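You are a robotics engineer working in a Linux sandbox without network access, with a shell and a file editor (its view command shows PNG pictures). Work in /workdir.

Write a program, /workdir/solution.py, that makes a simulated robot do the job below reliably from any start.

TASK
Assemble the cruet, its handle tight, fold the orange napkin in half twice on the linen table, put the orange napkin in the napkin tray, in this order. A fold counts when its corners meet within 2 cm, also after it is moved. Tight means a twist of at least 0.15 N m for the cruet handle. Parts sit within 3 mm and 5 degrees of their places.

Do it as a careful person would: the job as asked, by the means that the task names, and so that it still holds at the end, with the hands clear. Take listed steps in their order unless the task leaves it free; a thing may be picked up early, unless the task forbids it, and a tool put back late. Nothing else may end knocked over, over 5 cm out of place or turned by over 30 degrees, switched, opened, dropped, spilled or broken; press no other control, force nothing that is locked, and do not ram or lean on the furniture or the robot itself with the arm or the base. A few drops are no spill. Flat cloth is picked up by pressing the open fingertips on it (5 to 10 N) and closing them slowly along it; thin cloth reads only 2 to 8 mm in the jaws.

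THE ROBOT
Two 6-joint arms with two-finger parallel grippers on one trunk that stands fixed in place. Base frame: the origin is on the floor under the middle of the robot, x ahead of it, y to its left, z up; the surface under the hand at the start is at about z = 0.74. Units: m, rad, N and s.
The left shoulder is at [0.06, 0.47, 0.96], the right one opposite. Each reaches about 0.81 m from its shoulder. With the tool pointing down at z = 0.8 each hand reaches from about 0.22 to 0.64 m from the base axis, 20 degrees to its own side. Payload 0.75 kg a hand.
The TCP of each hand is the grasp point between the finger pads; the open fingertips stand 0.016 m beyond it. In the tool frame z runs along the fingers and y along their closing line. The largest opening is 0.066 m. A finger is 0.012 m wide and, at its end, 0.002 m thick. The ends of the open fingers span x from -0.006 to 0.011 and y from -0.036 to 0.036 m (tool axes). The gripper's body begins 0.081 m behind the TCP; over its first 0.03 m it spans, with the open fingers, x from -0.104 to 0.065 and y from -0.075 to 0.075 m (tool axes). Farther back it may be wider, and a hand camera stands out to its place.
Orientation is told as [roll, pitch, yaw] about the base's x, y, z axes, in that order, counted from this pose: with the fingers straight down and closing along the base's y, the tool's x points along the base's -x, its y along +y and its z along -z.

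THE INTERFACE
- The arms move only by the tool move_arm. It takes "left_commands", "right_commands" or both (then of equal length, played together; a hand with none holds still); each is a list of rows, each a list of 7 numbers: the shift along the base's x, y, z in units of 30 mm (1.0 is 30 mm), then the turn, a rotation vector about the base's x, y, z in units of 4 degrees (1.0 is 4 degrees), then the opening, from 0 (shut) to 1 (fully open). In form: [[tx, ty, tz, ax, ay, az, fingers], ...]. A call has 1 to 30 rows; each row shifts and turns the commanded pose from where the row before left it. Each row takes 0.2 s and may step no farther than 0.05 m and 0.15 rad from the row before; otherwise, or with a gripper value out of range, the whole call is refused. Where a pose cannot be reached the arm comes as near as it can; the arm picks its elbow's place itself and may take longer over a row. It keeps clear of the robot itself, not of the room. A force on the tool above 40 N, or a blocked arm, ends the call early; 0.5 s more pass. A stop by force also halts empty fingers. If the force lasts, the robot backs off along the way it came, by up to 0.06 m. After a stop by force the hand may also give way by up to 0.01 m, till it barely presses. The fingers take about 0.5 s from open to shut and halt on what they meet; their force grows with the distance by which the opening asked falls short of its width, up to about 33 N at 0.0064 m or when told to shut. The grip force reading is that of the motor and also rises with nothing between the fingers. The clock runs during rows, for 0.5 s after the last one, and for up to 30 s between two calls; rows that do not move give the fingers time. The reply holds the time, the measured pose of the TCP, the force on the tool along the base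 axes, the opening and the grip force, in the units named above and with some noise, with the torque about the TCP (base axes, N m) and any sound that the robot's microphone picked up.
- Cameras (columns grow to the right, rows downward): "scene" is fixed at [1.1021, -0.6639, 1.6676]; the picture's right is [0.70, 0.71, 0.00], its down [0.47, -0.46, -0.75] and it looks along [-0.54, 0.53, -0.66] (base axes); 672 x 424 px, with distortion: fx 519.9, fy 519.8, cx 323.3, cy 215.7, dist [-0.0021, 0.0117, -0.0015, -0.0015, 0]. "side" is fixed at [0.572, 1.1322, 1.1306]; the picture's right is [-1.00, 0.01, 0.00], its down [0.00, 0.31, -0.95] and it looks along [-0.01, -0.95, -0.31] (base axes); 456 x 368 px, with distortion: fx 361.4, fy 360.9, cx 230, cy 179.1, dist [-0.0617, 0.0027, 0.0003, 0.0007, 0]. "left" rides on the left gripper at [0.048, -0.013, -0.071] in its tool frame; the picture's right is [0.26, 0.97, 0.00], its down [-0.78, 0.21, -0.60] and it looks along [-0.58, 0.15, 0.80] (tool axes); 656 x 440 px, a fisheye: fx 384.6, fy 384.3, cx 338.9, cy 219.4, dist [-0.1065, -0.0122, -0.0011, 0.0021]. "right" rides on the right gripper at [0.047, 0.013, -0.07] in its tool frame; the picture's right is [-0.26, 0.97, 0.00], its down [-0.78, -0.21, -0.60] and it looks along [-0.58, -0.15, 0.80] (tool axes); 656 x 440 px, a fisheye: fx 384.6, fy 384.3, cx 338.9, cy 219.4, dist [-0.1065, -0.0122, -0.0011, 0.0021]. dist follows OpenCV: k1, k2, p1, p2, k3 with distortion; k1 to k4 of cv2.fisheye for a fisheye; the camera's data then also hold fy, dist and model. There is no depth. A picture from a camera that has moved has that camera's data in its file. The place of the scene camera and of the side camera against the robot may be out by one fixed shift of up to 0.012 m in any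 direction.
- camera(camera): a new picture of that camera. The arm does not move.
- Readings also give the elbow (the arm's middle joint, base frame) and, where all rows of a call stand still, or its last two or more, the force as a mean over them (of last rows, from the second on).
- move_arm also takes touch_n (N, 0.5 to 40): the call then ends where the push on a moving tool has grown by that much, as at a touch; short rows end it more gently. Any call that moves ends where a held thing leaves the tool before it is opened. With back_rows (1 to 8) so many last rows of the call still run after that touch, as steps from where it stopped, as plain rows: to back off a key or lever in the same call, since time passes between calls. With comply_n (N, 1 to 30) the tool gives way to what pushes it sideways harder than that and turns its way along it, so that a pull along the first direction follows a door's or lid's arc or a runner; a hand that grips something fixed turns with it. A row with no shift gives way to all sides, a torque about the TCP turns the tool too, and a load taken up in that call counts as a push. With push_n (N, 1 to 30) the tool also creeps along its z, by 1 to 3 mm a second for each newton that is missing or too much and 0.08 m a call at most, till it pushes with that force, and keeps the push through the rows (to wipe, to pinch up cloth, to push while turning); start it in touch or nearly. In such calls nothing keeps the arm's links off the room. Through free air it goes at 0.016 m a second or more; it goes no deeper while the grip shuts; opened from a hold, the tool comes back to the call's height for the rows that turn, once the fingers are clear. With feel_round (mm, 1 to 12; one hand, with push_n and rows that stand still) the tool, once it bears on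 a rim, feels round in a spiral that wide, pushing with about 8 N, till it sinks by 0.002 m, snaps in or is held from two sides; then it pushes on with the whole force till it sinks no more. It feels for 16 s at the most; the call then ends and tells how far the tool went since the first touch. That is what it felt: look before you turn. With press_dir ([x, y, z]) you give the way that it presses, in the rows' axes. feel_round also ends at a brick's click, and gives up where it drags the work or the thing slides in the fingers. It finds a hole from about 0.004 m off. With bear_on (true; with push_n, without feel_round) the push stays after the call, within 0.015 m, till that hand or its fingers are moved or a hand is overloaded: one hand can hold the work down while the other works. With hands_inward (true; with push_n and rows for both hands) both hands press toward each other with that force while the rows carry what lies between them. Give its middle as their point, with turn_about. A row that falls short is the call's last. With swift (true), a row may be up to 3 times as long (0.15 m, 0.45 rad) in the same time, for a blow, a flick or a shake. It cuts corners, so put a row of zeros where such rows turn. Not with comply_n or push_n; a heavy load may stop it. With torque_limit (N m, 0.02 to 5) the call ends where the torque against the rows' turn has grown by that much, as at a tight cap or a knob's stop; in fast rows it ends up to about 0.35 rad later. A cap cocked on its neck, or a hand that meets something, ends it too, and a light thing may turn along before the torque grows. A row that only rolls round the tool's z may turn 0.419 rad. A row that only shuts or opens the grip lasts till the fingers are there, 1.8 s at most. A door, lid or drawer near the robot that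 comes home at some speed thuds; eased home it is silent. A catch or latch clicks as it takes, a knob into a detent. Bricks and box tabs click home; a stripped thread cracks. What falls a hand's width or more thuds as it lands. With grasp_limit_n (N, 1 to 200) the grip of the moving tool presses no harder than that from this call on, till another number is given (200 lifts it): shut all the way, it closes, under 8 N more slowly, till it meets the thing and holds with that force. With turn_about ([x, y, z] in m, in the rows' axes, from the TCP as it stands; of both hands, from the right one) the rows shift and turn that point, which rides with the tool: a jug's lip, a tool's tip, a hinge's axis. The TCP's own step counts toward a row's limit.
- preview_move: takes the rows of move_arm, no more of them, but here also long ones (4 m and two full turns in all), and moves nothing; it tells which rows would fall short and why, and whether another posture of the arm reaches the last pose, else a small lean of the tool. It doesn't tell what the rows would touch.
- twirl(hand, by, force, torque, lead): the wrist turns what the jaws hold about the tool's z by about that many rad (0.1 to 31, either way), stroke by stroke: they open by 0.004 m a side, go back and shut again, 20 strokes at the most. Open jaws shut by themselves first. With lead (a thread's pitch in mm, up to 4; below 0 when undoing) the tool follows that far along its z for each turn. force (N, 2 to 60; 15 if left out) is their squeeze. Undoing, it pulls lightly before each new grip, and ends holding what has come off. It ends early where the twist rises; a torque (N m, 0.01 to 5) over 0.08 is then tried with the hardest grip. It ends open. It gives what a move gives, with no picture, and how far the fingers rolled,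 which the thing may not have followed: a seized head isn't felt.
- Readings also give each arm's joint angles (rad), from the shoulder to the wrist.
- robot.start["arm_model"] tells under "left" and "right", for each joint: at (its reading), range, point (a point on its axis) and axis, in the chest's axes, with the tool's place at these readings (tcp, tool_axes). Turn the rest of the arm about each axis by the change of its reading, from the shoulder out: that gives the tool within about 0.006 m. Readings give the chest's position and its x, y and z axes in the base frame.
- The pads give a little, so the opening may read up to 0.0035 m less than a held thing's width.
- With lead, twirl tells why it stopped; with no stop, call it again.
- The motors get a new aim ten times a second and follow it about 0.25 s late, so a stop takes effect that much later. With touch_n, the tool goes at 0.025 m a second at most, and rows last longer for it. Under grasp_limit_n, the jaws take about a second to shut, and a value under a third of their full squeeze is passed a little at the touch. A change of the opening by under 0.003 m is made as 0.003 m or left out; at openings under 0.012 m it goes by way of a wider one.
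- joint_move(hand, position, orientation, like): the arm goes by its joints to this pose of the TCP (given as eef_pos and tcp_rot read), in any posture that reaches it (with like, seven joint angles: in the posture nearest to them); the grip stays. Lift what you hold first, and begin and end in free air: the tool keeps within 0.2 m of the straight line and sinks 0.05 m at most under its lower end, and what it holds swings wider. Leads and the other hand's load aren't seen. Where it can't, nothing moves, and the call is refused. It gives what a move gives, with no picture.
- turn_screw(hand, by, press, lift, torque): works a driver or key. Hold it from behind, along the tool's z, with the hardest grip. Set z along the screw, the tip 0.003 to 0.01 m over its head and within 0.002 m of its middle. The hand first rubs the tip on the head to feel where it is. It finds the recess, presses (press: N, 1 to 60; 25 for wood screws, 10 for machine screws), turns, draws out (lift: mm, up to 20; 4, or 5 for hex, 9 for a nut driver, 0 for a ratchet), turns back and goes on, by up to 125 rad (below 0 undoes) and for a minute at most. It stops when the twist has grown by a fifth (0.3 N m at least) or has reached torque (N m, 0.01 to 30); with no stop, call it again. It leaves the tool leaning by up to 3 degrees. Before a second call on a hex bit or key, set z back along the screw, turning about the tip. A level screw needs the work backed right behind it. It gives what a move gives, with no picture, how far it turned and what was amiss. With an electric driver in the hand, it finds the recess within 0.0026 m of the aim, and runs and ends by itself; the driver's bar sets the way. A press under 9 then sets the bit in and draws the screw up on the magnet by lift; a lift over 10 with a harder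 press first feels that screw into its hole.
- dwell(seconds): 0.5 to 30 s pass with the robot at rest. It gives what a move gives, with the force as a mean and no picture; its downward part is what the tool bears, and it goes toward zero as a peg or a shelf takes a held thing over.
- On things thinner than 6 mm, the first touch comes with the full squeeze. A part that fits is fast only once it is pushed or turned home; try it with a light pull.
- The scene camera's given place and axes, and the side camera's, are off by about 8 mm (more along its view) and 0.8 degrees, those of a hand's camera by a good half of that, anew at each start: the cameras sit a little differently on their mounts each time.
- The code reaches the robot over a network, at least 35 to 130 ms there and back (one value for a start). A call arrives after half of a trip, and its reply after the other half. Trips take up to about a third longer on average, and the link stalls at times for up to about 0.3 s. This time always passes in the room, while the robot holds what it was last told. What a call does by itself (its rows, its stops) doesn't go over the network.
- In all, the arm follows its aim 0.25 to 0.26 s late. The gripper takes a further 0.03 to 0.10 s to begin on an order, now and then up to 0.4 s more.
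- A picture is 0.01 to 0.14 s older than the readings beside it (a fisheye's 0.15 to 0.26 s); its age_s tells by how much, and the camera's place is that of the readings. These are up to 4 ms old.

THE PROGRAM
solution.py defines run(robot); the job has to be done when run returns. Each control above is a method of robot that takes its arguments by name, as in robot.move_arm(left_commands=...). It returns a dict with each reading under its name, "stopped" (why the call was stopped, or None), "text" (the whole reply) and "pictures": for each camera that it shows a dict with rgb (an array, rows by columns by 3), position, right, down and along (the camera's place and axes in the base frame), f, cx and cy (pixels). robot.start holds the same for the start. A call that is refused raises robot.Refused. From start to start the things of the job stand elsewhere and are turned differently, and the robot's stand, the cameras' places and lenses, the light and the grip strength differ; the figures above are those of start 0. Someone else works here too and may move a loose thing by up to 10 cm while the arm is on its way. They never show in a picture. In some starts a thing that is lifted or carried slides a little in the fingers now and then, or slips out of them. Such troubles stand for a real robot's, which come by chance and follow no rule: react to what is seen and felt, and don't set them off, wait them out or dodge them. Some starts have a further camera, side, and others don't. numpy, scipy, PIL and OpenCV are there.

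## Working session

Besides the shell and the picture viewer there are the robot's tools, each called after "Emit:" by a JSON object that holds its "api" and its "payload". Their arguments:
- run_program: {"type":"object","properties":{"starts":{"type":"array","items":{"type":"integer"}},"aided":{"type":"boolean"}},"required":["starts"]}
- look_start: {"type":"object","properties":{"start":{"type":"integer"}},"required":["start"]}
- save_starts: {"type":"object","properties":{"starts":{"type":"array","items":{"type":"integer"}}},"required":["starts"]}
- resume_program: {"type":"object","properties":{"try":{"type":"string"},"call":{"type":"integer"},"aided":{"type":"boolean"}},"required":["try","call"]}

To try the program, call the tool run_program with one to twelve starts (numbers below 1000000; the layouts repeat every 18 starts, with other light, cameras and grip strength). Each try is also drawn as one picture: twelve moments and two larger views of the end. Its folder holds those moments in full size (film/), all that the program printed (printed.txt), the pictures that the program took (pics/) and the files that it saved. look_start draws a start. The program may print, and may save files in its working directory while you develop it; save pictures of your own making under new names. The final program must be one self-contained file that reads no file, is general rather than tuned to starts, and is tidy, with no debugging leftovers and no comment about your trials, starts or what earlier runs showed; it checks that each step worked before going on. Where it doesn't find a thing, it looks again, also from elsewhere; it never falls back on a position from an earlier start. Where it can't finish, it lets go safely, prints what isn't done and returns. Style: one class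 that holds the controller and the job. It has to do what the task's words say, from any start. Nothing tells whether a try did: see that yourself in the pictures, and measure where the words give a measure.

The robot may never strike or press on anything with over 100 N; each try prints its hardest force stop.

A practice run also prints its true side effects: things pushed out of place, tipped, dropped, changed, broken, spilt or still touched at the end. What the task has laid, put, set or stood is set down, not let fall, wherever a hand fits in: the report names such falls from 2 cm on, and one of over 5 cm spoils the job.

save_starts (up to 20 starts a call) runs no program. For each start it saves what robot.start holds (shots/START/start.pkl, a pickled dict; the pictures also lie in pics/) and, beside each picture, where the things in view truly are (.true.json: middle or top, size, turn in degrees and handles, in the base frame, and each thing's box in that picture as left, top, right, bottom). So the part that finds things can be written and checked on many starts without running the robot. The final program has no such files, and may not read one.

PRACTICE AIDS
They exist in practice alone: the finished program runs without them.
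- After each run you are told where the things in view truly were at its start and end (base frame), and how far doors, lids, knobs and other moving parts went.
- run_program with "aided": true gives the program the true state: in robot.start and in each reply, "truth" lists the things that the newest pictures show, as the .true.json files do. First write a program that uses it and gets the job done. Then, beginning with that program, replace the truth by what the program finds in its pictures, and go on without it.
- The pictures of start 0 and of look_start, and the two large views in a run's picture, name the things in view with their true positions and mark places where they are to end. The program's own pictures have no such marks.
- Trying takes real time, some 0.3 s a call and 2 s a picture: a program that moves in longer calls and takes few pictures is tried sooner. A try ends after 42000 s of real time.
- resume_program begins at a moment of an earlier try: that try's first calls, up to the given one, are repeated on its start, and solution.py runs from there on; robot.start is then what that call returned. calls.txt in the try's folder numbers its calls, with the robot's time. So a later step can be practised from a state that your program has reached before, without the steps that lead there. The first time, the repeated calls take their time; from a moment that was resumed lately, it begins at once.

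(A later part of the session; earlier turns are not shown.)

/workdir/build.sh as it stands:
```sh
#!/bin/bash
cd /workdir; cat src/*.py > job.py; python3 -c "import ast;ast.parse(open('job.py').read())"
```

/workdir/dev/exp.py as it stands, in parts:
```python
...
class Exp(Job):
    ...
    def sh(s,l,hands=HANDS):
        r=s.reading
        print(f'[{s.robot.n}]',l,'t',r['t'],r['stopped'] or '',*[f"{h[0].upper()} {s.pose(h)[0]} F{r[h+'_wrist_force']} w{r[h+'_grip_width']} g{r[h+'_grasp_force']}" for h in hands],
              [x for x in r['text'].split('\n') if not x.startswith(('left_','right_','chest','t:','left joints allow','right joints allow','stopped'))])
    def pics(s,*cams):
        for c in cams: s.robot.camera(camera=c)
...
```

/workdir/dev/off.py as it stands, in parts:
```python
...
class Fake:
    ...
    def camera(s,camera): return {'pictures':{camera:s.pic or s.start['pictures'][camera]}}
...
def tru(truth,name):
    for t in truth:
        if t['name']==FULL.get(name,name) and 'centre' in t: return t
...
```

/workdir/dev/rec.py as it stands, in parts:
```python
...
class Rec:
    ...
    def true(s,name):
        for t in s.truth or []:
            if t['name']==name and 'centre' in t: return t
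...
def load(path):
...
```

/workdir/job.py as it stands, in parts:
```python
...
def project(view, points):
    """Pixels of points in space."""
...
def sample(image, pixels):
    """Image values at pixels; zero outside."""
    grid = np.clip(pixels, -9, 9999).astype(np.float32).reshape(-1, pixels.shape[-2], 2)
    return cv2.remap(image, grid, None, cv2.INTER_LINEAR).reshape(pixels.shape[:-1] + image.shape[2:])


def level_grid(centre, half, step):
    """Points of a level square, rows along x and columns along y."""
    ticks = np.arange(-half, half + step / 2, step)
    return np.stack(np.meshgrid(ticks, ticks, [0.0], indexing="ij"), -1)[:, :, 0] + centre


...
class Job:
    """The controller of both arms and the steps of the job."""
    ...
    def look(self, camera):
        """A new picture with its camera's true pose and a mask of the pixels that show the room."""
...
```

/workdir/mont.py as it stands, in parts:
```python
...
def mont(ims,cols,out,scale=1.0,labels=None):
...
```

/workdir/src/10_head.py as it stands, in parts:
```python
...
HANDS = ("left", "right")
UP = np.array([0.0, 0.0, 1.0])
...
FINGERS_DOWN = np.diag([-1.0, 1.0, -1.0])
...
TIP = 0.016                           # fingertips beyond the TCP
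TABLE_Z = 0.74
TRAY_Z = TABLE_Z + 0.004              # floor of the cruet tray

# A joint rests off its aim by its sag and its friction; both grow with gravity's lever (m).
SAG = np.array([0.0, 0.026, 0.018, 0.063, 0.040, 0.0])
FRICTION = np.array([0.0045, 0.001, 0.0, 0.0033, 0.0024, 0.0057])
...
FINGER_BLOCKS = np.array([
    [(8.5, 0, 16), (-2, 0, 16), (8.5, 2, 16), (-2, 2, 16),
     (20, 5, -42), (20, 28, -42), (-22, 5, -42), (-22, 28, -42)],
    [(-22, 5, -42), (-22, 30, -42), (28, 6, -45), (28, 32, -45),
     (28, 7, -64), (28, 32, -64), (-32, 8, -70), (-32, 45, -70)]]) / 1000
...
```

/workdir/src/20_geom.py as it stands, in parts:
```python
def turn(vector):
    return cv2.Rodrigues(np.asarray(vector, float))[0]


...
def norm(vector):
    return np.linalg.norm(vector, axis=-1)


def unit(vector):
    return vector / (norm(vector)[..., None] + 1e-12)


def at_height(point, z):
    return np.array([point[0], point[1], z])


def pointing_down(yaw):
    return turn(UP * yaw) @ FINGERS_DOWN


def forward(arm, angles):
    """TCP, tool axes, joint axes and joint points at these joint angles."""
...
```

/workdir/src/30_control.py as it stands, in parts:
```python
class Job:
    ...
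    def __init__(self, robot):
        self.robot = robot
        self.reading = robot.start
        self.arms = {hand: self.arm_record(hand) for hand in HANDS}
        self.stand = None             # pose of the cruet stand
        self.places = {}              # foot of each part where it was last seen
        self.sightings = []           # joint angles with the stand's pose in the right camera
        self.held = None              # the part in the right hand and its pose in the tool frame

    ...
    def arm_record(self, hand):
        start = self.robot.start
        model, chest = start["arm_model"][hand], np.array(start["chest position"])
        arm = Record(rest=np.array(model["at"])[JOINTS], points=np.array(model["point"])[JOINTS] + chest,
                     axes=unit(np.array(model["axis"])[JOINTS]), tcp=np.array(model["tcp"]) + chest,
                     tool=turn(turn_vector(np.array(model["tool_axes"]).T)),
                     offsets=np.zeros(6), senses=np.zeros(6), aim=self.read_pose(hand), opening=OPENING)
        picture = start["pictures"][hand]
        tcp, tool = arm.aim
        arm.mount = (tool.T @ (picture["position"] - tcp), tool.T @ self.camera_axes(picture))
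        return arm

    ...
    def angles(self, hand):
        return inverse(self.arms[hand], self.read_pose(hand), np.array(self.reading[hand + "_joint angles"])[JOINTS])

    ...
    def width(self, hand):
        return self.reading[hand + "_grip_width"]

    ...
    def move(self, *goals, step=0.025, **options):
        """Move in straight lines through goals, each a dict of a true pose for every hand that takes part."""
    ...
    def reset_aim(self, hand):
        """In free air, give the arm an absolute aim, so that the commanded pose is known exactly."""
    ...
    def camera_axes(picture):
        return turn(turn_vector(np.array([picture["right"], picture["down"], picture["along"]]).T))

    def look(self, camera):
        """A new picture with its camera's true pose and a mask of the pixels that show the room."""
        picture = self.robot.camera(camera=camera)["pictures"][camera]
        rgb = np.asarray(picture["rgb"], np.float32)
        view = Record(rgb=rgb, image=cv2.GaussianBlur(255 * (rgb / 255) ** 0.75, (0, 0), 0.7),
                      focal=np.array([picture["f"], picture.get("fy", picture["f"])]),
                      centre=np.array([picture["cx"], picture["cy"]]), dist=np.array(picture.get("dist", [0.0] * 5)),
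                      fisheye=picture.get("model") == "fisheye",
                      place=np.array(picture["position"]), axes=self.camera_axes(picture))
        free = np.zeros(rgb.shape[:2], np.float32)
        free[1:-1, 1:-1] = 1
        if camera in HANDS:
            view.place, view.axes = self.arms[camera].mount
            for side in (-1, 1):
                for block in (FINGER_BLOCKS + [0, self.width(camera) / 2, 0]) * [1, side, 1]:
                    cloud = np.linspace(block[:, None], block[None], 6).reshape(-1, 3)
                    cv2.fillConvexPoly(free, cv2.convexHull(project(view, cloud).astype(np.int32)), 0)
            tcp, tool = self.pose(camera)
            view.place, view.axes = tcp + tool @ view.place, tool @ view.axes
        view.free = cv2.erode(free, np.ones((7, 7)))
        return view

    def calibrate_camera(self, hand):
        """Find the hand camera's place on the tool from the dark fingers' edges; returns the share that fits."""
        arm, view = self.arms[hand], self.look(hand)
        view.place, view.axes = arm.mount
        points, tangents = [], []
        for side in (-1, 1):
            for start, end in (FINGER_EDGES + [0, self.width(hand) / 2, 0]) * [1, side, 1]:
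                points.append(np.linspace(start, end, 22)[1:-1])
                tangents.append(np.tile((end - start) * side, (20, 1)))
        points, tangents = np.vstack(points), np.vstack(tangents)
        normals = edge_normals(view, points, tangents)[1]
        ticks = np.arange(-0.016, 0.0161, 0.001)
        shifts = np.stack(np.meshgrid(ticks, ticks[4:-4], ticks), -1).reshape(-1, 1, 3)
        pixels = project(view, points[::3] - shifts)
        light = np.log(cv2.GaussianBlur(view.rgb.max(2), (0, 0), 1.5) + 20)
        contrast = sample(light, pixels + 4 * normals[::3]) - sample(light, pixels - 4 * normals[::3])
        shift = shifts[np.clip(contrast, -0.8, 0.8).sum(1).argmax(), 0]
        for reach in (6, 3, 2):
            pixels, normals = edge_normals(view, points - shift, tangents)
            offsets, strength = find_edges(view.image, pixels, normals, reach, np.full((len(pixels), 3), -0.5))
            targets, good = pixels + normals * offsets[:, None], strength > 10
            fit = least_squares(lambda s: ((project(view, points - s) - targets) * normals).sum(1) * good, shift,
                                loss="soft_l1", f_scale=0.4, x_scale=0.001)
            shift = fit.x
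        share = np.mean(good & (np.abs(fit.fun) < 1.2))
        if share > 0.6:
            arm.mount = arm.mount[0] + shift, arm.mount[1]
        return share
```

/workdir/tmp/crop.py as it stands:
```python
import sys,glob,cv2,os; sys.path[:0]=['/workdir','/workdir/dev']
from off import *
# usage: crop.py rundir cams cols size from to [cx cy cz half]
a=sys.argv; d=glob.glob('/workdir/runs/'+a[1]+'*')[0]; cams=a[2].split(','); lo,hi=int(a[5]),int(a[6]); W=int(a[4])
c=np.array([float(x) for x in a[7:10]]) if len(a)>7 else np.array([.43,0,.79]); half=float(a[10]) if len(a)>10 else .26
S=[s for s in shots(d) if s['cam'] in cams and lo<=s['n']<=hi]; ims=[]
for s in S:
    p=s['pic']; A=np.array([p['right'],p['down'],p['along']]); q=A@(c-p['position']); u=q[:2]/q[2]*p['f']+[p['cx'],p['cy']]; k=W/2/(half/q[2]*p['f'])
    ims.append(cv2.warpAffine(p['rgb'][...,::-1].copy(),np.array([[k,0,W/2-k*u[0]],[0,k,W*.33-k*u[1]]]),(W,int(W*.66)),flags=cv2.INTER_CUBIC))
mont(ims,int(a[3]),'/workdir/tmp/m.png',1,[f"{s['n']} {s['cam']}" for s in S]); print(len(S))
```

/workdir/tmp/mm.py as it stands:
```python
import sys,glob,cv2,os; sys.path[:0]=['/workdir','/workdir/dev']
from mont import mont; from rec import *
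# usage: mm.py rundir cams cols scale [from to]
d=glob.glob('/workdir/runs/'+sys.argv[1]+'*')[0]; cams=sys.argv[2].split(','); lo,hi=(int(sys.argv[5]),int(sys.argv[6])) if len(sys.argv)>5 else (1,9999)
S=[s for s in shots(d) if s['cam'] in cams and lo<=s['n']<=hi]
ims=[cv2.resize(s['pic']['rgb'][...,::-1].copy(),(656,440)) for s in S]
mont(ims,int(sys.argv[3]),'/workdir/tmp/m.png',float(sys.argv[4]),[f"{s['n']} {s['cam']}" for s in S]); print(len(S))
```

View /workdir/tmp/m.png

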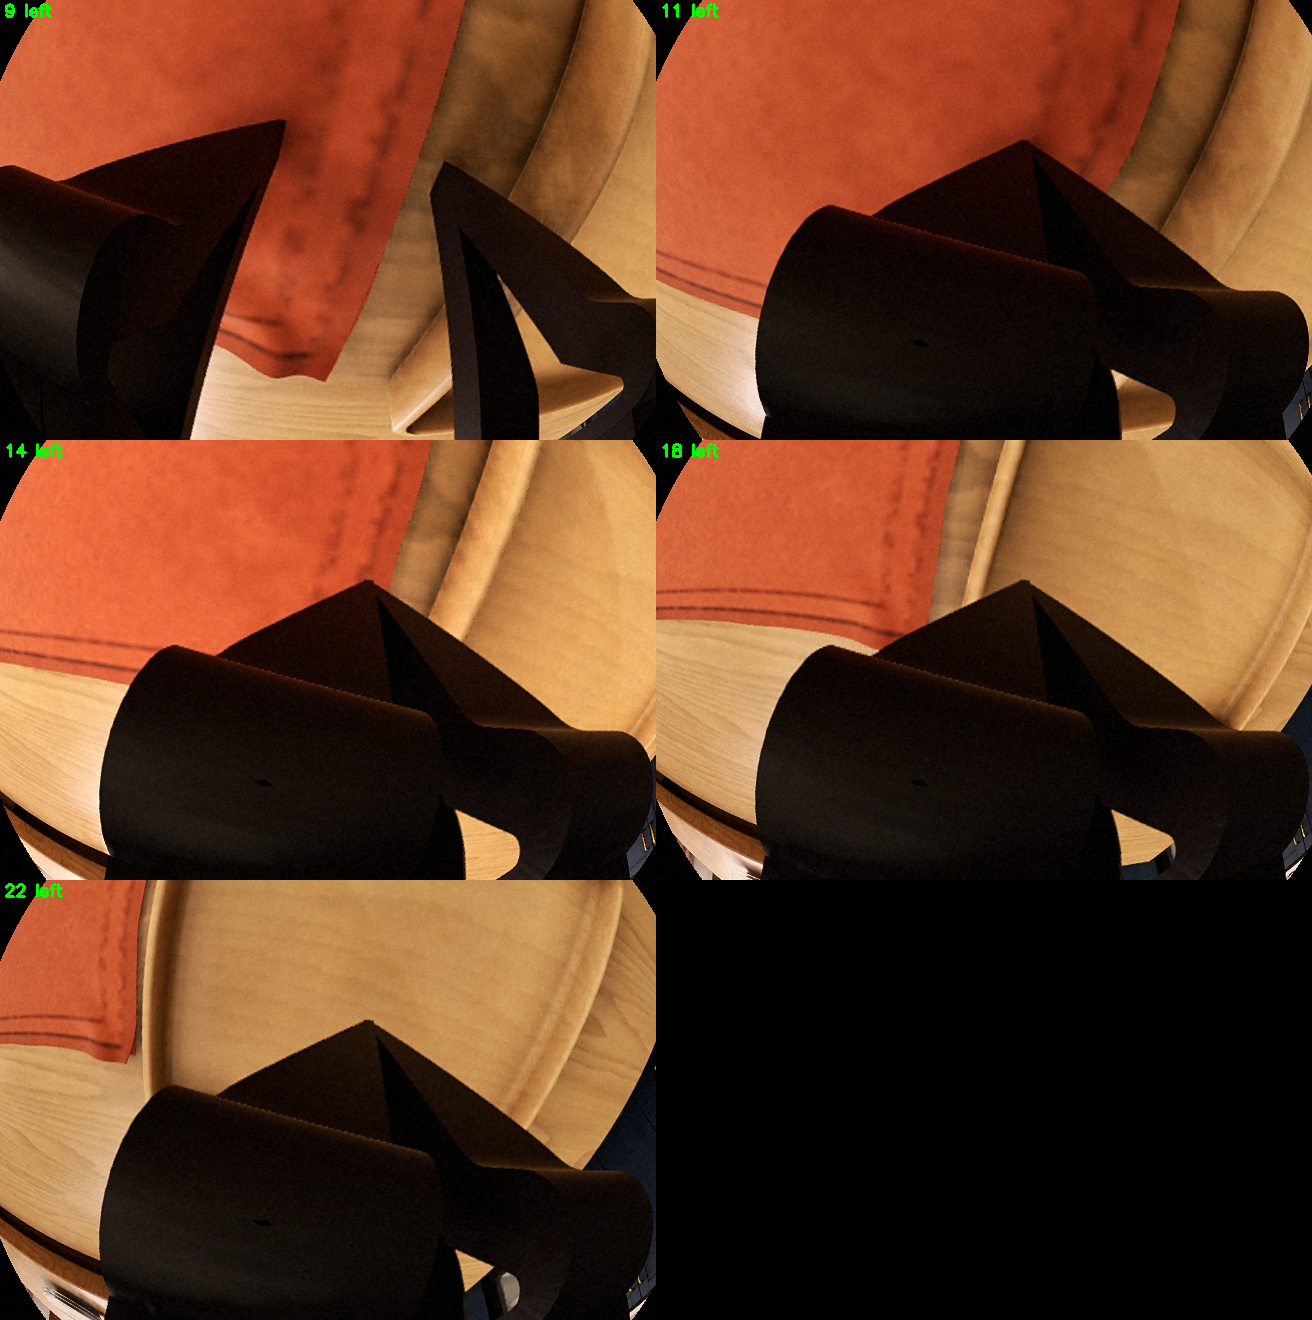

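```bash
cd /workdir
cat > tmp/c1.py <<'EOF'
import sys; sys.path[:0]=['/workdir/dev']
from off import *
np.set_printoptions(precision=2)
ims=[]
for i in range(18):
    st=pickle.load(open(f'/workdir/shots/{i}/start.pkl','rb')); j=Job(Fake(st))
    T=json.load(open(f'/workdir/shots/{i}/pics/000_scene.true.json')); T=T if isinstance(T,list) else T['things']
    C=np.array(tru(T,'orange napkin')['own_corners']); out=[]
    for cam in('scene','left','right'):
        v=j.look(cam); g=level_grid(np.array([.5,0,.741]),.4,.004); px=project(v,g); rgb=sample(v.rgb,px); fr=sample(v.free,px)>.99
        d=np.array([[cv2.pointPolygonTest(C[:,:2].astype(np.float32),(float(p[0]),float(p[1])),True) for p in r] for r in g])
        hsv=cv2.cvtColor(rgb/255,cv2.COLOR_RGB2HSV); hsv[...,0]=(hsv[...,0]+60)%360-60
        ok=fr&(hsv[...,2]>.3)&(hsv[...,1]>.15)
        a=hsv[ok&(d>.03)]; b=hsv[ok&(d<-.03)&(g[...,0]>.28)&(g[...,0]<.8)&(abs(g[...,1])<.2)]
        if len(a)>20: out.append(f"{cam} nap h{np.percentile(a[:,0],[2,50,98]).round().astype(int)} s{np.percentile(a[:,1],[2,50])} tab h{np.percentile(b[:,0],[2,50]).round().astype(int)}")
        if cam!='right': ims.append(np.ascontiguousarray((rgb*(.3+.7*fr[...,None]))[::-1,::-1,::-1].astype(np.uint8)))
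    print(i,*out)
mont(ims,8,'/workdir/tmp/m.png',1,[str(i//2) for i in range(36)])
EOF
python3 tmp/c1.py
```

```text
0 scene nap h[ 14  16  17] s[ 0.64  0.66] tab h[ 35  37] left nap h[ 13  16  17] s[ 0.70  0.74] tab h[ 28  32] right nap h[ 15  16  18] s[ 0.66  0.69] tab h[ 34  37]
1 scene nap h[ 15  17  19] s[ 0.56  0.60] tab h[ 35  42] left nap h[ 14  17  20] s[ 0.62  0.68] tab h[ 32  39] right nap h[ 15  17  19] s[ 0.64  0.68] tab h[ 37  38]
2 scene nap h[ 13  15  18] s[ 0.56  0.61] tab h[ 36  39] left nap h[ 13  16  19] s[ 0.51  0.61] tab h[ 38  40] right nap h[ 13  16  18] s[ 0.54  0.59] tab h[ 39  44]Traceback (most recent call last):
  File "/workdir/tmp/c1.py", line 15, in <module>
    if len(a)>20: out.append(f"{cam} nap h{np.percentile(a[:,0],[2,50,98]).round().astype(int)} s{np.percentile(a[:,1],[2,50])} tab h{np.percentile(b[:,0],[2,50]).round().astype(int)}")
                                                                                                                                      ~~~~~~~~~~~~~^^^^^^^^^^^^^^^
    return _quantile_unchecked(
        a, q, axis, out, overwrite_input, method, keepdims, weights)
    return _ureduce(a,
                    func=_quantile_ureduce_func,
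    ...<5 lines>...
                    overwrite_input=overwrite_input,
                    method=method)
    r = func(a, **kwargs)
    result = _quantile(arr,
                       quantiles=q,
    ...<2 lines>...
                       out=out,
                       weights=wgt)
    slices_having_nans = np.isnan(arr[-1, ...])
                                  ~~~^^^^^^^^^
IndexError: index -1 is out of bounds for axis 0 with size 0
```

View /workdir/tmp/m.png

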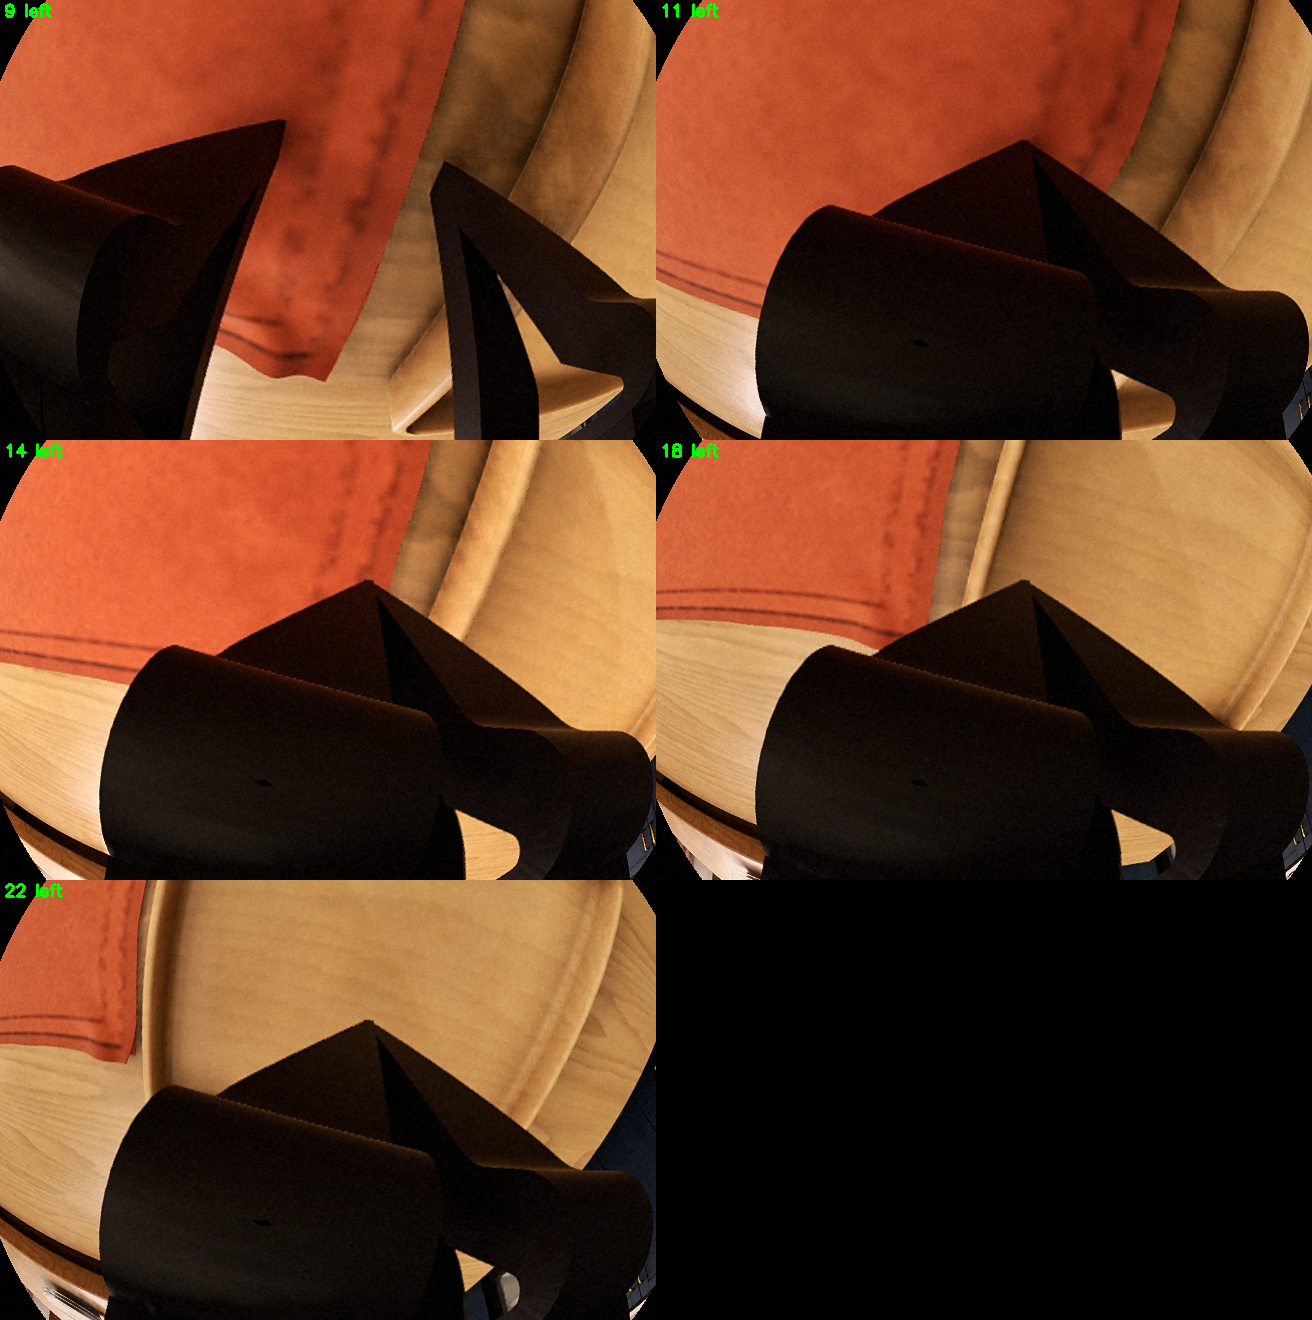

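```bash
cd /workdir && sed -i 's/if len(a)>20:/if len(a)>20 and len(b)>20:/' tmp/c1.py && python3 tmp/c1.py | tr -s ' ' | sed 's/nap //g;s/\[ /[/g'
```

```text
0 scene h[14 16 17] s[0.64 0.66] tab h[35 37] left h[13 16 17] s[0.70 0.74] tab h[28 32] right h[15 16 18] s[0.66 0.69] tab h[34 37]
1 scene h[15 17 19] s[0.56 0.60] tab h[35 42] left h[14 17 20] s[0.62 0.68] tab h[32 39] right h[15 17 19] s[0.64 0.68] tab h[37 38]
2 scene h[13 15 18] s[0.56 0.61] tab h[36 39] left h[13 16 19] s[0.51 0.61] tab h[38 40] right h[13 16 18] s[0.54 0.59] tab h[39 44]
3 scene h[12 15 23] s[0.61 0.69] tab h[28 34] left h[12 14 21] s[0.63 0.72] tab h[27 34]
4 scene h[13 15 16] s[0.62 0.67] tab h[34 37] left h[13 15 17] s[0.64 0.70] tab h[32 37] right h[14 15 18] s[0.62 0.67] tab h[38 39]
5 scene h[13 14 16] s[0.64 0.68] tab h[32 37] left h[15 19 20] s[0.54 0.60] tab h[34 40] right h[13 15 16] s[0.61 0.66] tab h[37 38]
6 scene h[13 15 17] s[0.64 0.68] tab h[30 35] left h[13 16 18] s[0.60 0.67] tab h[30 36]
7 scene h[15 18 19] s[0.62 0.66] tab h[36 39] left h[15 18 20] s[0.62 0.68] tab h[36 38]
8 scene h[18 24 30] s[0.57 0.67] tab h[33 35] left h[18 25 30] s[0.56 0.67] tab h[35 37]
9 scene h[12 14 15] s[0.67 0.69] tab h[28 32] left h[12 14 15] s[0.59 0.66] tab h[31 35]
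10 scene h[16 19 22] s[0.67 0.73] tab h[37 43] left h[14 16 19] s[0.63 0.70] tab h[34 40] right h[14 16 18] s[0.67 0.73] tab h[31 36]
11 scene h[14 15 17] s[0.59 0.64] tab h[37 39] left h[13 16 18] s[0.53 0.59] tab h[41 50]
12 scene h[15 18 19] s[0.58 0.65] tab h[29 39] left h[16 18 20] s[0.63 0.68] tab h[36 38] right h[17 19 21] s[0.61 0.65] tab h[38 40]
13 scene h[16 18 19] s[0.63 0.65] tab h[38 40] left h[16 18 20] s[0.62 0.66] tab h[35 37] right h[16 18 20] s[0.57 0.64] tab h[35 38]
14 scene h[13 15 23] s[0.58 0.67] tab h[32 36] left h[13 15 17] s[0.62 0.68] tab h[31 37] right h[13 15 34] s[0.48 0.68] tab h[33 35]
15 scene h[13 15 16] s[0.61 0.66] tab h[35 36] left h[14 16 17] s[0.59 0.65] tab h[41 42] right h[14 16 18] s[0.61 0.65] tab h[36 39]
16 scene h[17 19 20] s[0.59 0.61] tab h[39 40] left h[16 19 21] s[0.55 0.61] tab h[27 40]
17 scene h[15 17 18] s[0.61 0.63] tab h[32 39] left h[14 16 18] s[0.59 0.65] tab h[30 37] right h[14 17 19] s[0.57 0.64] tab h[37 39]
```

View /workdir/tmp/m.png

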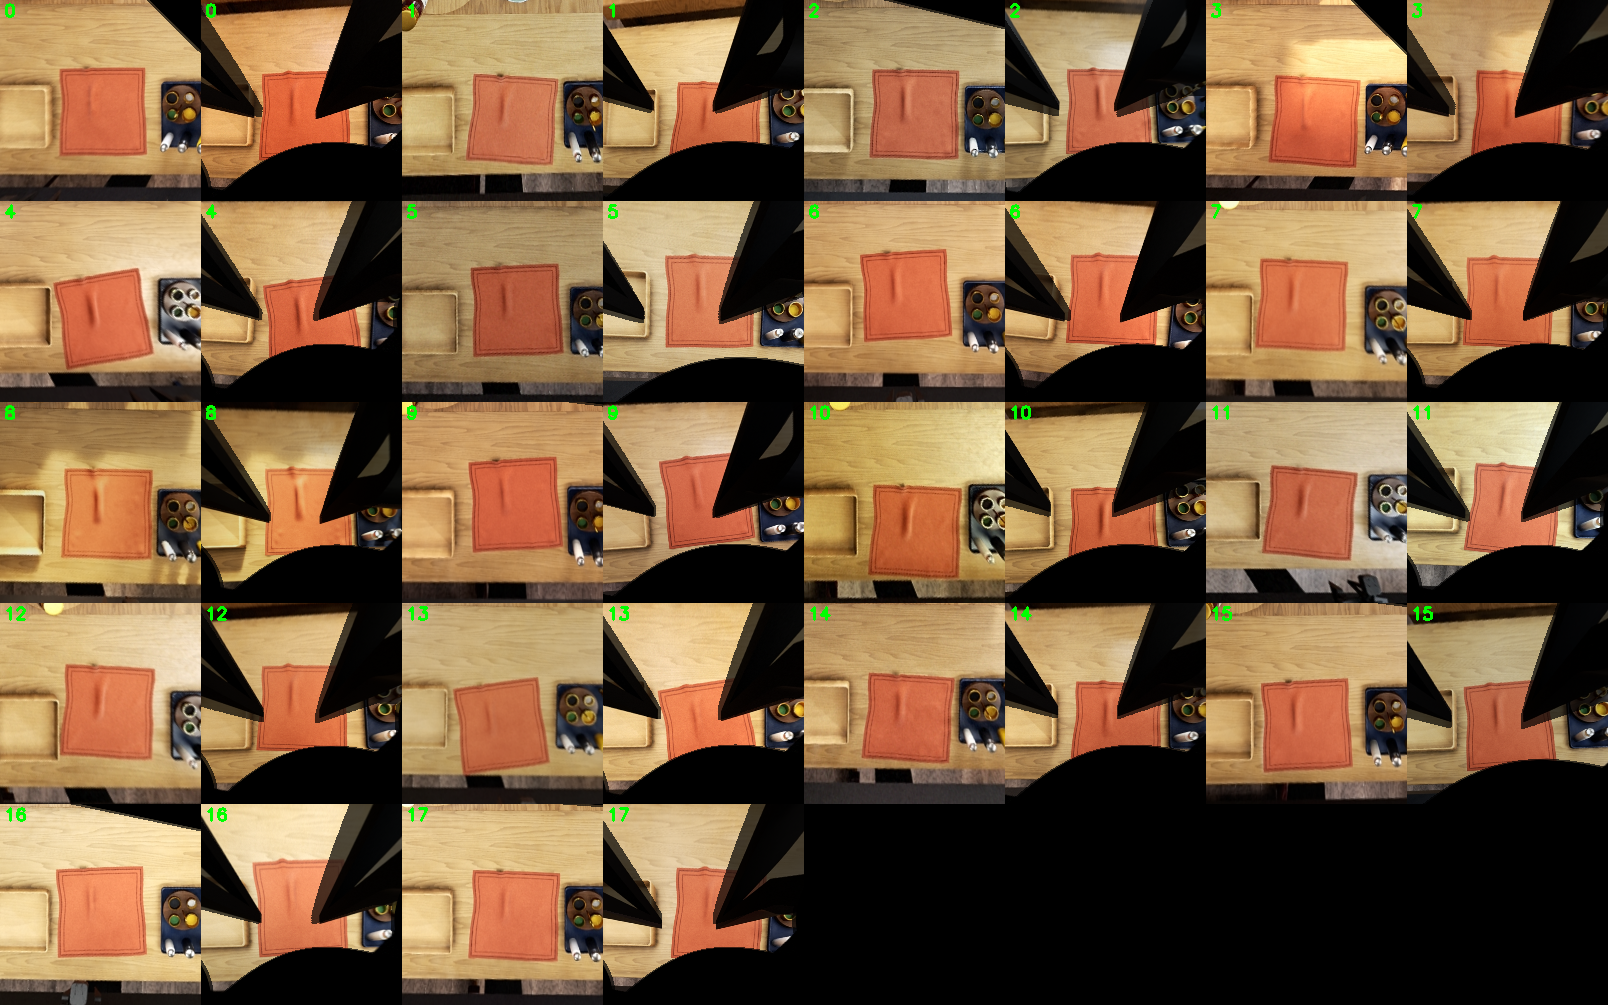

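```bash
cd /workdir && cat > tmp/c2.py <<'EOF'
import sys; sys.path[:0]=['/workdir/dev']
from off import *
A=[];B=[]
for i in range(18):
    st=pickle.load(open(f'/workdir/shots/{i}/start.pkl','rb')); j=Job(Fake(st))
    T=json.load(open(f'/workdir/shots/{i}/pics/000_scene.true.json')); T=T if isinstance(T,list) else T['things']
    C=np.array(tru(T,'orange napkin')['own_corners'])
    g=level_grid(np.array([.5,0,.741]),.4,.004)
    d=np.array([[cv2.pointPolygonTest(C[:,:2].astype(np.float32),(float(p[0]),float(p[1])),True) for p in r] for r in g])
    for cam in('scene','left','right'):
        v=j.look(cam); px=project(v,g); rgb=sample(cv2.GaussianBlur(v.rgb,(0,0),1),px); fr=sample(cv2.erode(v.free,np.ones((41,41))),px)>.99
        m=.015 if cam=='scene' else .04
        A.append(rgb[fr&(d>m)]); B.append(rgb[fr&(d<-m)&(g[...,0]>.28)&(g[...,0]<.8)&(g[...,1]>-.2)])
A=np.vstack(A);B=np.vstack(B); np.savez('/workdir/tmp/col.npz',A=A,B=B)
def hs(X):
    h=cv2.cvtColor(X[None]/255,cv2.COLOR_RGB2HSV)[0]; return (h[:,0]+60)%360-60,h[:,1]
ims=[]
for f in(lambda X:(X[:,0],X[:,1]),lambda X:(X[:,0],hs(X)[0]*4),lambda X:(hs(X)[1]*255,hs(X)[0]*4)):
    im=np.zeros((256,256,3))
    for X,c in((A,2),(B,1)):
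        x,y=f(X); im[...,c]=np.log1p(np.histogram2d(y,x,256,[[0,256],[0,256]])[0])*60
    im[::40,:,0]=255; im[:,::40,0]=255
    ims.append(np.clip(im,0,255).astype(np.uint8)[::-1].copy())
mont(ims,3,'/workdir/tmp/m.png',2,['R,G','R,hue*4','s,hue*4'])
EOF
python3 tmp/c2.py
```

```text
(no output)
```

View /workdir/tmp/m.png

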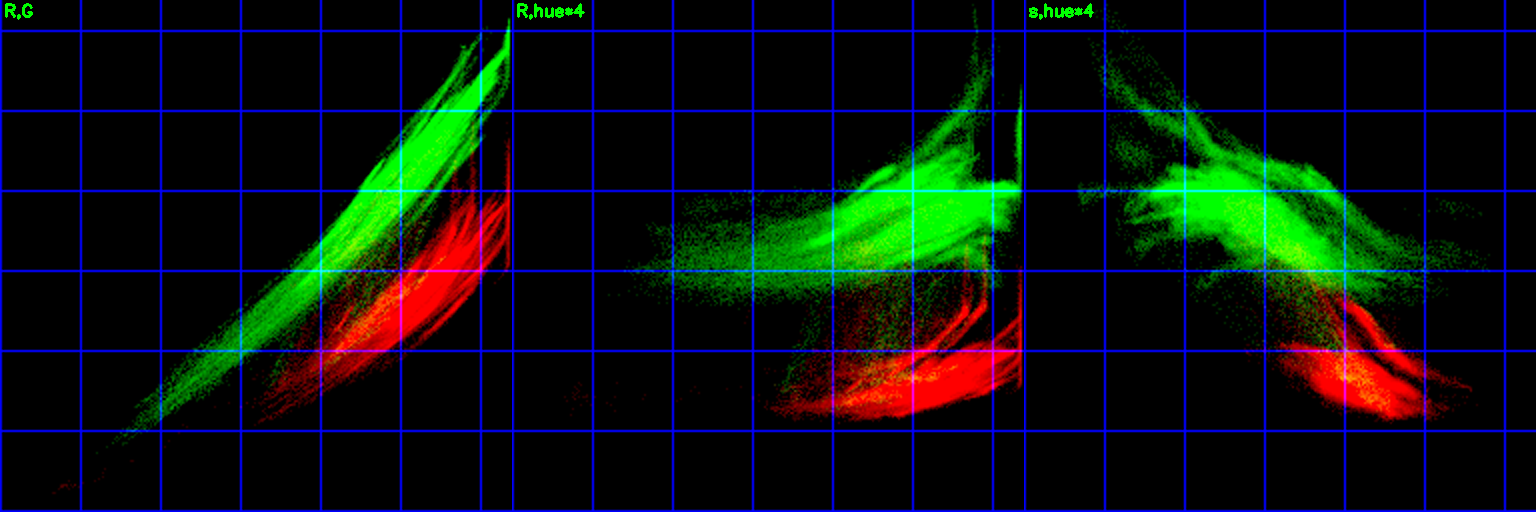

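```bash
cd /workdir && python3 - <<'EOF'
import pickle,numpy as np
np.set_printoptions(precision=2,suppress=True,linewidth=200)
for i in range(18):
    s=pickle.load(open(f'shots/{i}/start.pkl','rb'))
    print(i,*[np.array(s[k]) for k in('left_eef_pos','left_tcp_rot','right_eef_pos','right_tcp_rot')],np.array(s['pictures']['scene']['position']))
print(s['arm_model']['right']['range'],s['arm_model']['left']['range'])
EOF
```

```text
0 [0.35 0.01 0.97] [ 0.02  0.01 -0.01] [ 0.35 -0.32  0.98] [-0.01  0.02  0.  ] [ 1.1  -0.66  1.67]
1 [0.35 0.04 1.02] [ 0.02  0.01 -0.01] [ 0.31 -0.34  1.06] [-0.01  0.02  0.  ] [1.49 0.05 1.49]
2 [0.35 0.03 0.98] [ 0.02  0.01 -0.01] [ 0.33 -0.26  1.06] [-0.01  0.02  0.  ] [ 1.21 -0.11  1.82]
3 [0.35 0.05 1.  ] [ 0.02  0.01 -0.01] [ 0.4  -0.39  1.02] [-0.01  0.02  0.  ] [ 1.09 -0.64  1.69]
4 [0.35 0.02 0.95] [ 0.02  0.01 -0.01] [ 0.34 -0.32  0.99] [-0.01  0.02  0.  ] [1.11 0.69 1.59]
5 [0.29 0.04 1.08] [ 0.02  0.01 -0.01] [ 0.42 -0.33  1.04] [-0.01  0.02  0.  ] [1.12 0.22 1.86]
6 [0.35 0.01 0.95] [ 0.02  0.01 -0.01] [ 0.42 -0.36  1.04] [-0.01  0.02  0.  ] [1.27 0.06 1.77]
7 [0.35 0.01 0.95] [ 0.02  0.01 -0.01] [ 0.44 -0.35  1.04] [-0.01  0.02  0.  ] [1.35 0.33 1.6 ]
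8 [ 0.35 -0.01  0.95] [ 0.02  0.01 -0.01] [ 0.41 -0.43  1.05] [0.   0.02 0.  ] [1.21 0.29 1.78]
9 [0.35 0.03 1.  ] [ 0.02  0.02 -0.01] [ 0.41 -0.43  1.06] [-0.01  0.02 -0.  ] [ 1.41 -0.02  1.62]
10 [0.35 0.06 1.  ] [ 0.02  0.01 -0.01] [ 0.33 -0.26  1.06] [-0.01  0.02  0.  ] [1.34 0.43 1.56]
11 [0.35 0.02 0.95] [ 0.02  0.01 -0.01] [ 0.38 -0.39  0.99] [-0.01  0.02  0.  ] [1.41 1.   2.29]
12 [0.35 0.02 0.95] [ 0.02  0.01 -0.01] [ 0.38 -0.3   1.01] [-0.01  0.02  0.  ] [1.48 0.69 1.81]
13 [0.35 0.02 0.98] [ 0.02  0.01 -0.01] [ 0.34 -0.33  1.04] [-0.01  0.02  0.  ] [1.2  0.31 1.77]
14 [0.35 0.03 0.99] [ 0.02  0.01 -0.01] [ 0.44 -0.34  1.05] [-0.01  0.02  0.  ] [1.34 0.18 1.67]
15 [0.29 0.04 1.05] [ 0.02  0.01 -0.  ] [ 0.4  -0.34  1.04] [-0.01  0.02  0.  ] [ 1.42 -0.02  1.6 ]
16 [0.35 0.03 0.95] [ 0.02  0.01 -0.01] [ 0.42 -0.36  1.05] [-0.01  0.02  0.  ] [ 1.17 -0.09  1.86]
17 [0.35 0.03 0.95] [ 0.02  0.01 -0.01] [ 0.33 -0.33  1.04] [-0.01  0.02  0.  ] [1.34 0.03 1.7 ]
[[-3.05433, 3.05433], [-1.81514, 1.22173], [0.0, 0.0], [0.03491, 3.10669], [-3.05433, 3.05433], [-1.8326, 2.19911], [-3.05433, 3.05433]] [[-3.05433, 3.05433], [-1.81514, 1.22173], [0.0, 0.0], [0.03491, 3.10669], [-3.05433, 3.05433], [-1.8326, 2.19911], [-3.05433, 3.05433]]
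```

```bash
cd /workdir && python3 - <<'EOF'
import re
p='src/20_geom.py'; s=open(p).read()
s=s.replace('''def pointing_down(yaw):
    return turn(UP * yaw) @ FINGERS_DOWN
''','''def heading(vector):
    return np.arctan2(vector[1], vector[0])


def pointing_down(yaw, lean=0.0):
    """Tool axes with the camera facing along yaw and the fingers leaning that way."""
    return turn(UP * yaw) @ turn([0, -lean, 0]) @ FINGERS_DOWN
''')
s=s.rstrip('\n')+'''


def cloth_votes(view, grid):
    """For each point of a grid: 1 where the view shows orange cloth, -1 where it shows wood, else 0."""
    pixels = project(view, grid)
    rgb = sample(cv2.GaussianBlur(view.rgb, (0, 0), 0.8), pixels)
    hue, saturation, value = np.moveaxis(cv2.cvtColor(rgb / 255, cv2.COLOR_RGB2HSV), -1, 0)
    hue = (hue + 60) % 360 - 60
    exposure = rgb[..., 0] / max(222.0, np.percentile(view.rgb[..., 0], 99.5))
    limit = np.interp(exposure, [0.3, 0.55, 0.9, 0.96, 1.0], [20, 22.5, 27, 29.5, 35])
    cloth = (hue > 3) & (hue < limit) & (saturation > 0.42) & (value > 0.2)
    wood = (hue >= limit) & (hue < 70) & (value > 0.2)
    return (cloth.astype(np.float32) - wood) * (sample(view.free, pixels) > 0.99)


def largest_patch(mask):
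    """The largest connected patch of a mask, with its holes filled."""
    mask = cv2.morphologyEx(mask.astype(np.uint8), cv2.MORPH_CLOSE, np.ones((3, 3)))
    mask = cv2.morphologyEx(mask, cv2.MORPH_OPEN, np.ones((3, 3)))
    contours = cv2.findContours(mask, cv2.RETR_EXTERNAL, cv2.CHAIN_APPROX_NONE)[0]
    patch = np.zeros_like(mask)
    if contours:
        cv2.drawContours(patch, [max(contours, key=cv2.contourArea)], 0, 1, -1)
    return patch


def cloth_corner(view, near, inward, radius):
    """The cloth's corner within radius of near, where two edges leave in about the two inward directions, or None."""
    grid = level_grid(near, radius + 0.06, 0.001)
    patch = largest_patch(cloth_votes(view, grid) > 0)
    open_view = cv2.erode(sample(view.free, project(view, grid)), np.ones((7, 7)), borderValue=0) > 0.99
    rim = grid[(cv2.morphologyEx(patch, cv2.MORPH_GRADIENT, np.ones((3, 3))) > 0) & open_view][:, :2]
    close = rim[norm(rim - near[:2]) < radius]
    if len(close) < 20:
        return None
    ways = np.array(inward)[:, :2]
    corner = close[(close @ ways.sum(0)).argmin()]
    for band in (0.35, 0.15, 0.1):
        normals, levels = [], []
        for index, way in enumerate(ways):
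            along, across = (rim - corner) @ way, (rim - corner) @ [-way[1], way[0]]
            edge = rim[(along > 0.004) & (along < 0.04) & (np.abs(across) < 0.002 + band * along)]
            if len(edge) < 45:
                return None
            line, normal = np.linalg.svd(edge - edge.mean(0), full_matrices=False)[2]
            ways[index] = line * np.sign(line @ way)
            normals.append(normal)
            levels.append(normal @ edge.mean(0))
        if abs(ways[0] @ ways[1]) > 0.5:
            return None
        corner = np.linalg.solve(normals, levels)
    return at_height(corner, near[2])


def inward_ways(corners, index):
    return unit(corners[[index - 1, (index + 1) % 4]] - corners[index])


'''
open(p,'w').write(s)

p='src/10_head.py'; s=open(p).read()
s=s.replace('''TRAY_Z = TABLE_Z + 0.004              # floor of the cruet tray
''','''TRAY_Z = TABLE_Z + 0.004              # floor of the cruet tray
CLOTH_Z = TABLE_Z + 0.001
SIDE = {"left": 1, "right": -1}
''')
open(p,'w').write(s)

p='src/30_control.py'; s=open(p).read()
s=s.replace('''        self.sightings = []           # joint angles with the stand's pose in the right camera
''','''        self.sightings = []           # views with the pixels of landmarks in them
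        self.marks = {}               # where each landmark lies
        self.scene_error = np.zeros(6)
''')
s=s.replace("offsets=np.zeros(6), senses","offsets=np.zeros(6), skew=np.zeros(3), senses")
old=s[s.index("    def look(self"):s.index("    def calibrate_camera")]
new='''    def look(self, camera):
        """A new picture with its camera's true pose and a mask of the pixels that show the room."""
        picture = self.robot.camera(camera=camera)["pictures"][camera]
        rgb = np.asarray(picture["rgb"], np.float32)
        view = Record(camera=camera, rgb=rgb, image=cv2.GaussianBlur(255 * (rgb / 255) ** 0.75, (0, 0), 0.7),
                      focal=np.array([picture["f"], picture.get("fy", picture["f"])]),
                      centre=np.array([picture["cx"], picture["cy"]]), dist=np.array(picture.get("dist", [0.0] * 5)),
                      fisheye=picture.get("model") == "fisheye",
                      given=(np.array(picture["position"]), self.camera_axes(picture)))
        free = np.zeros(rgb.shape[:2], np.float32)
        free[1:-1, 1:-1] = 1
        if camera in HANDS:
            view.angles = self.angles(camera)
            view.place, view.axes = self.arms[camera].mount
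            for side in (-1, 1):
                for block in (FINGER_BLOCKS + [0, self.width(camera) / 2, 0]) * [1, side, 1]:
                    cloud = np.linspace(block[:, None], block[None], 6).reshape(-1, 3)
                    cv2.fillConvexPoly(free, cv2.convexHull(project(view, cloud).astype(np.int32)), 0)
        view.free = cv2.erode(free, np.ones((7, 7)))
        return self.located(view)

    def located(self, view):
        """The view with its camera's pose as the calibration now has it."""
        if view.camera in HANDS:
            arm = self.arms[view.camera]
            tcp, tool = forward(arm, view.angles + arm.offsets)[:2]
            skewed = tool @ turn(arm.skew)
            view.place, view.axes = tcp + TIP * tool[:, 2] + skewed @ (arm.mount[0] - TIP * UP), skewed @ arm.mount[1]
        else:
            view.place, view.axes = view.given[0] + self.scene_error[:3], turn(self.scene_error[3:]) @ view.given[1]
        return view

'''
s=s.replace(old,new)
s+='''    def note_marks(self, view, marks):
        """Keep the pixels at which a view shows landmarks."""
        if marks:
            self.marks.update(marks)
            self.sightings.append((view, list(marks), project(view, list(marks.values()))))

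    def calibrate_arms(self):
        """Fit the joints' offsets and the cameras' turns to all landmarks seen; returns the typical miss in pixels."""
        spread = np.r_[np.tile(np.radians([1.2, 0.3, 0.3, 3, 3, 3, 0.4, 0.4, 0.4]), 2), [0.01] * 3, [0.012] * 3]
        names = list(self.marks)

        def misses(values):
            errors = values[:24] * spread
            for arm, error in zip(self.arms.values(), errors[:18].reshape(2, 9)):
                arm.offsets, arm.skew = error[:6], error[6:]
            self.scene_error = errors[18:]
            for name, place in zip(names, values[24:].reshape(-1, 2) / 100):
                self.marks[name] = at_height(place, self.marks[name][2])
            return np.concatenate([(project(self.located(view), [self.marks[name] for name in seen]) - pixels).ravel()
                                   for view, seen, pixels in self.sightings])

        def costs(values, scale):
            miss = misses(values)
            return np.r_[2 * np.sign(miss) * scale * np.sqrt(np.log1p((miss / scale) ** 2)), values[:24]]

        values = np.r_[np.zeros(24), np.ravel([self.marks[name][:2] for name in names]) * 100]
        for scale in (20.0, 1.5):
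            values = least_squares(costs, values, args=(scale,), max_nfev=25).x
        return np.median(np.abs(misses(values)))

'''
open(p,'w').write(s)
EOF
cat > src/60_napkin_see.py <<'EOF'
    # ---- Seeing the napkin ----

    def napkin_outline(self, views):
        """Area and corners (near left, near right, far right, far left) of the cloth in these views, or None."""
        grid = level_grid(np.array([0.5, 0.05, CLOTH_Z]), 0.45, 0.002)
        votes = sum(cloth_votes(view, grid) / norm(grid - view.place) ** 3 for view in views)
        points = grid[largest_patch(votes > 0) > 0]
        if len(points) < 2000:
            return None
        yaw = np.radians((cv2.minAreaRect(np.float32(points[:, :2] * 1000))[2] + 45) % 90 - 45)
        diagonals = np.array([[-1, 1, 0], [-1, -1, 0], [1, -1, 0], [1, 1, 0]]) @ turn(UP * yaw).T
        return Record(area=len(points) * 0.002 ** 2, corners=points[(points @ diagonals.T).argmax(0)], points=points)

EOF
./build.sh
cat > solution.py <<'EOF'
import sys; sys.path[:0]=['/workdir/dev']
from exp import *
def vp(target,h,yaw,back=.05,lean=0):
    return at_height(target-back*np.array([np.cos(yaw),np.sin(yaw),0]),TABLE_Z+h),pointing_down(yaw,lean)
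def run(robot):
    j=Exp(robot)
    for h in HANDS: j.reset_aim(h)
    C=j.napkin_outline([j.look('scene')]).corners; print(C); j.pics('left','right')
    S=np.array(j.robot.true('cruet stand')['centre'])
    m=lambda a,b:(C[a]+C[b])/2
    for L,R in [(vp(m(0,1),.23,0,.02),vp(S,.14,0,.07)),(vp(C[0],.12,-.8),vp(S,.14,1.2,.07)),(vp(m(0,3),.23,-1.57),vp(S,.14,-1.2,.07)),
                (vp(C[3],.12,-.8,.08),vp(C[1],.14,.8)),(vp(C[0],.25,-.8,.02),vp(m(1,2),.23,1.57)),(vp(m(0,3),.2,0,.15),vp(C[2],.16,.8,.1)),
                (vp(np.array([.445,.32,0]),.22,0,.12),vp(m(0,1),.23,0,.02)),(vp(np.array([.445,.32,0]),.22,0,-.05),vp(C[1],.25,.8,.02))]:
        j.move(dict(left=L,right=R),step=.04); j.sh('v'); j.pics('left','right')
    j.pics('scene')
EOF
```

```text
(no output)
```

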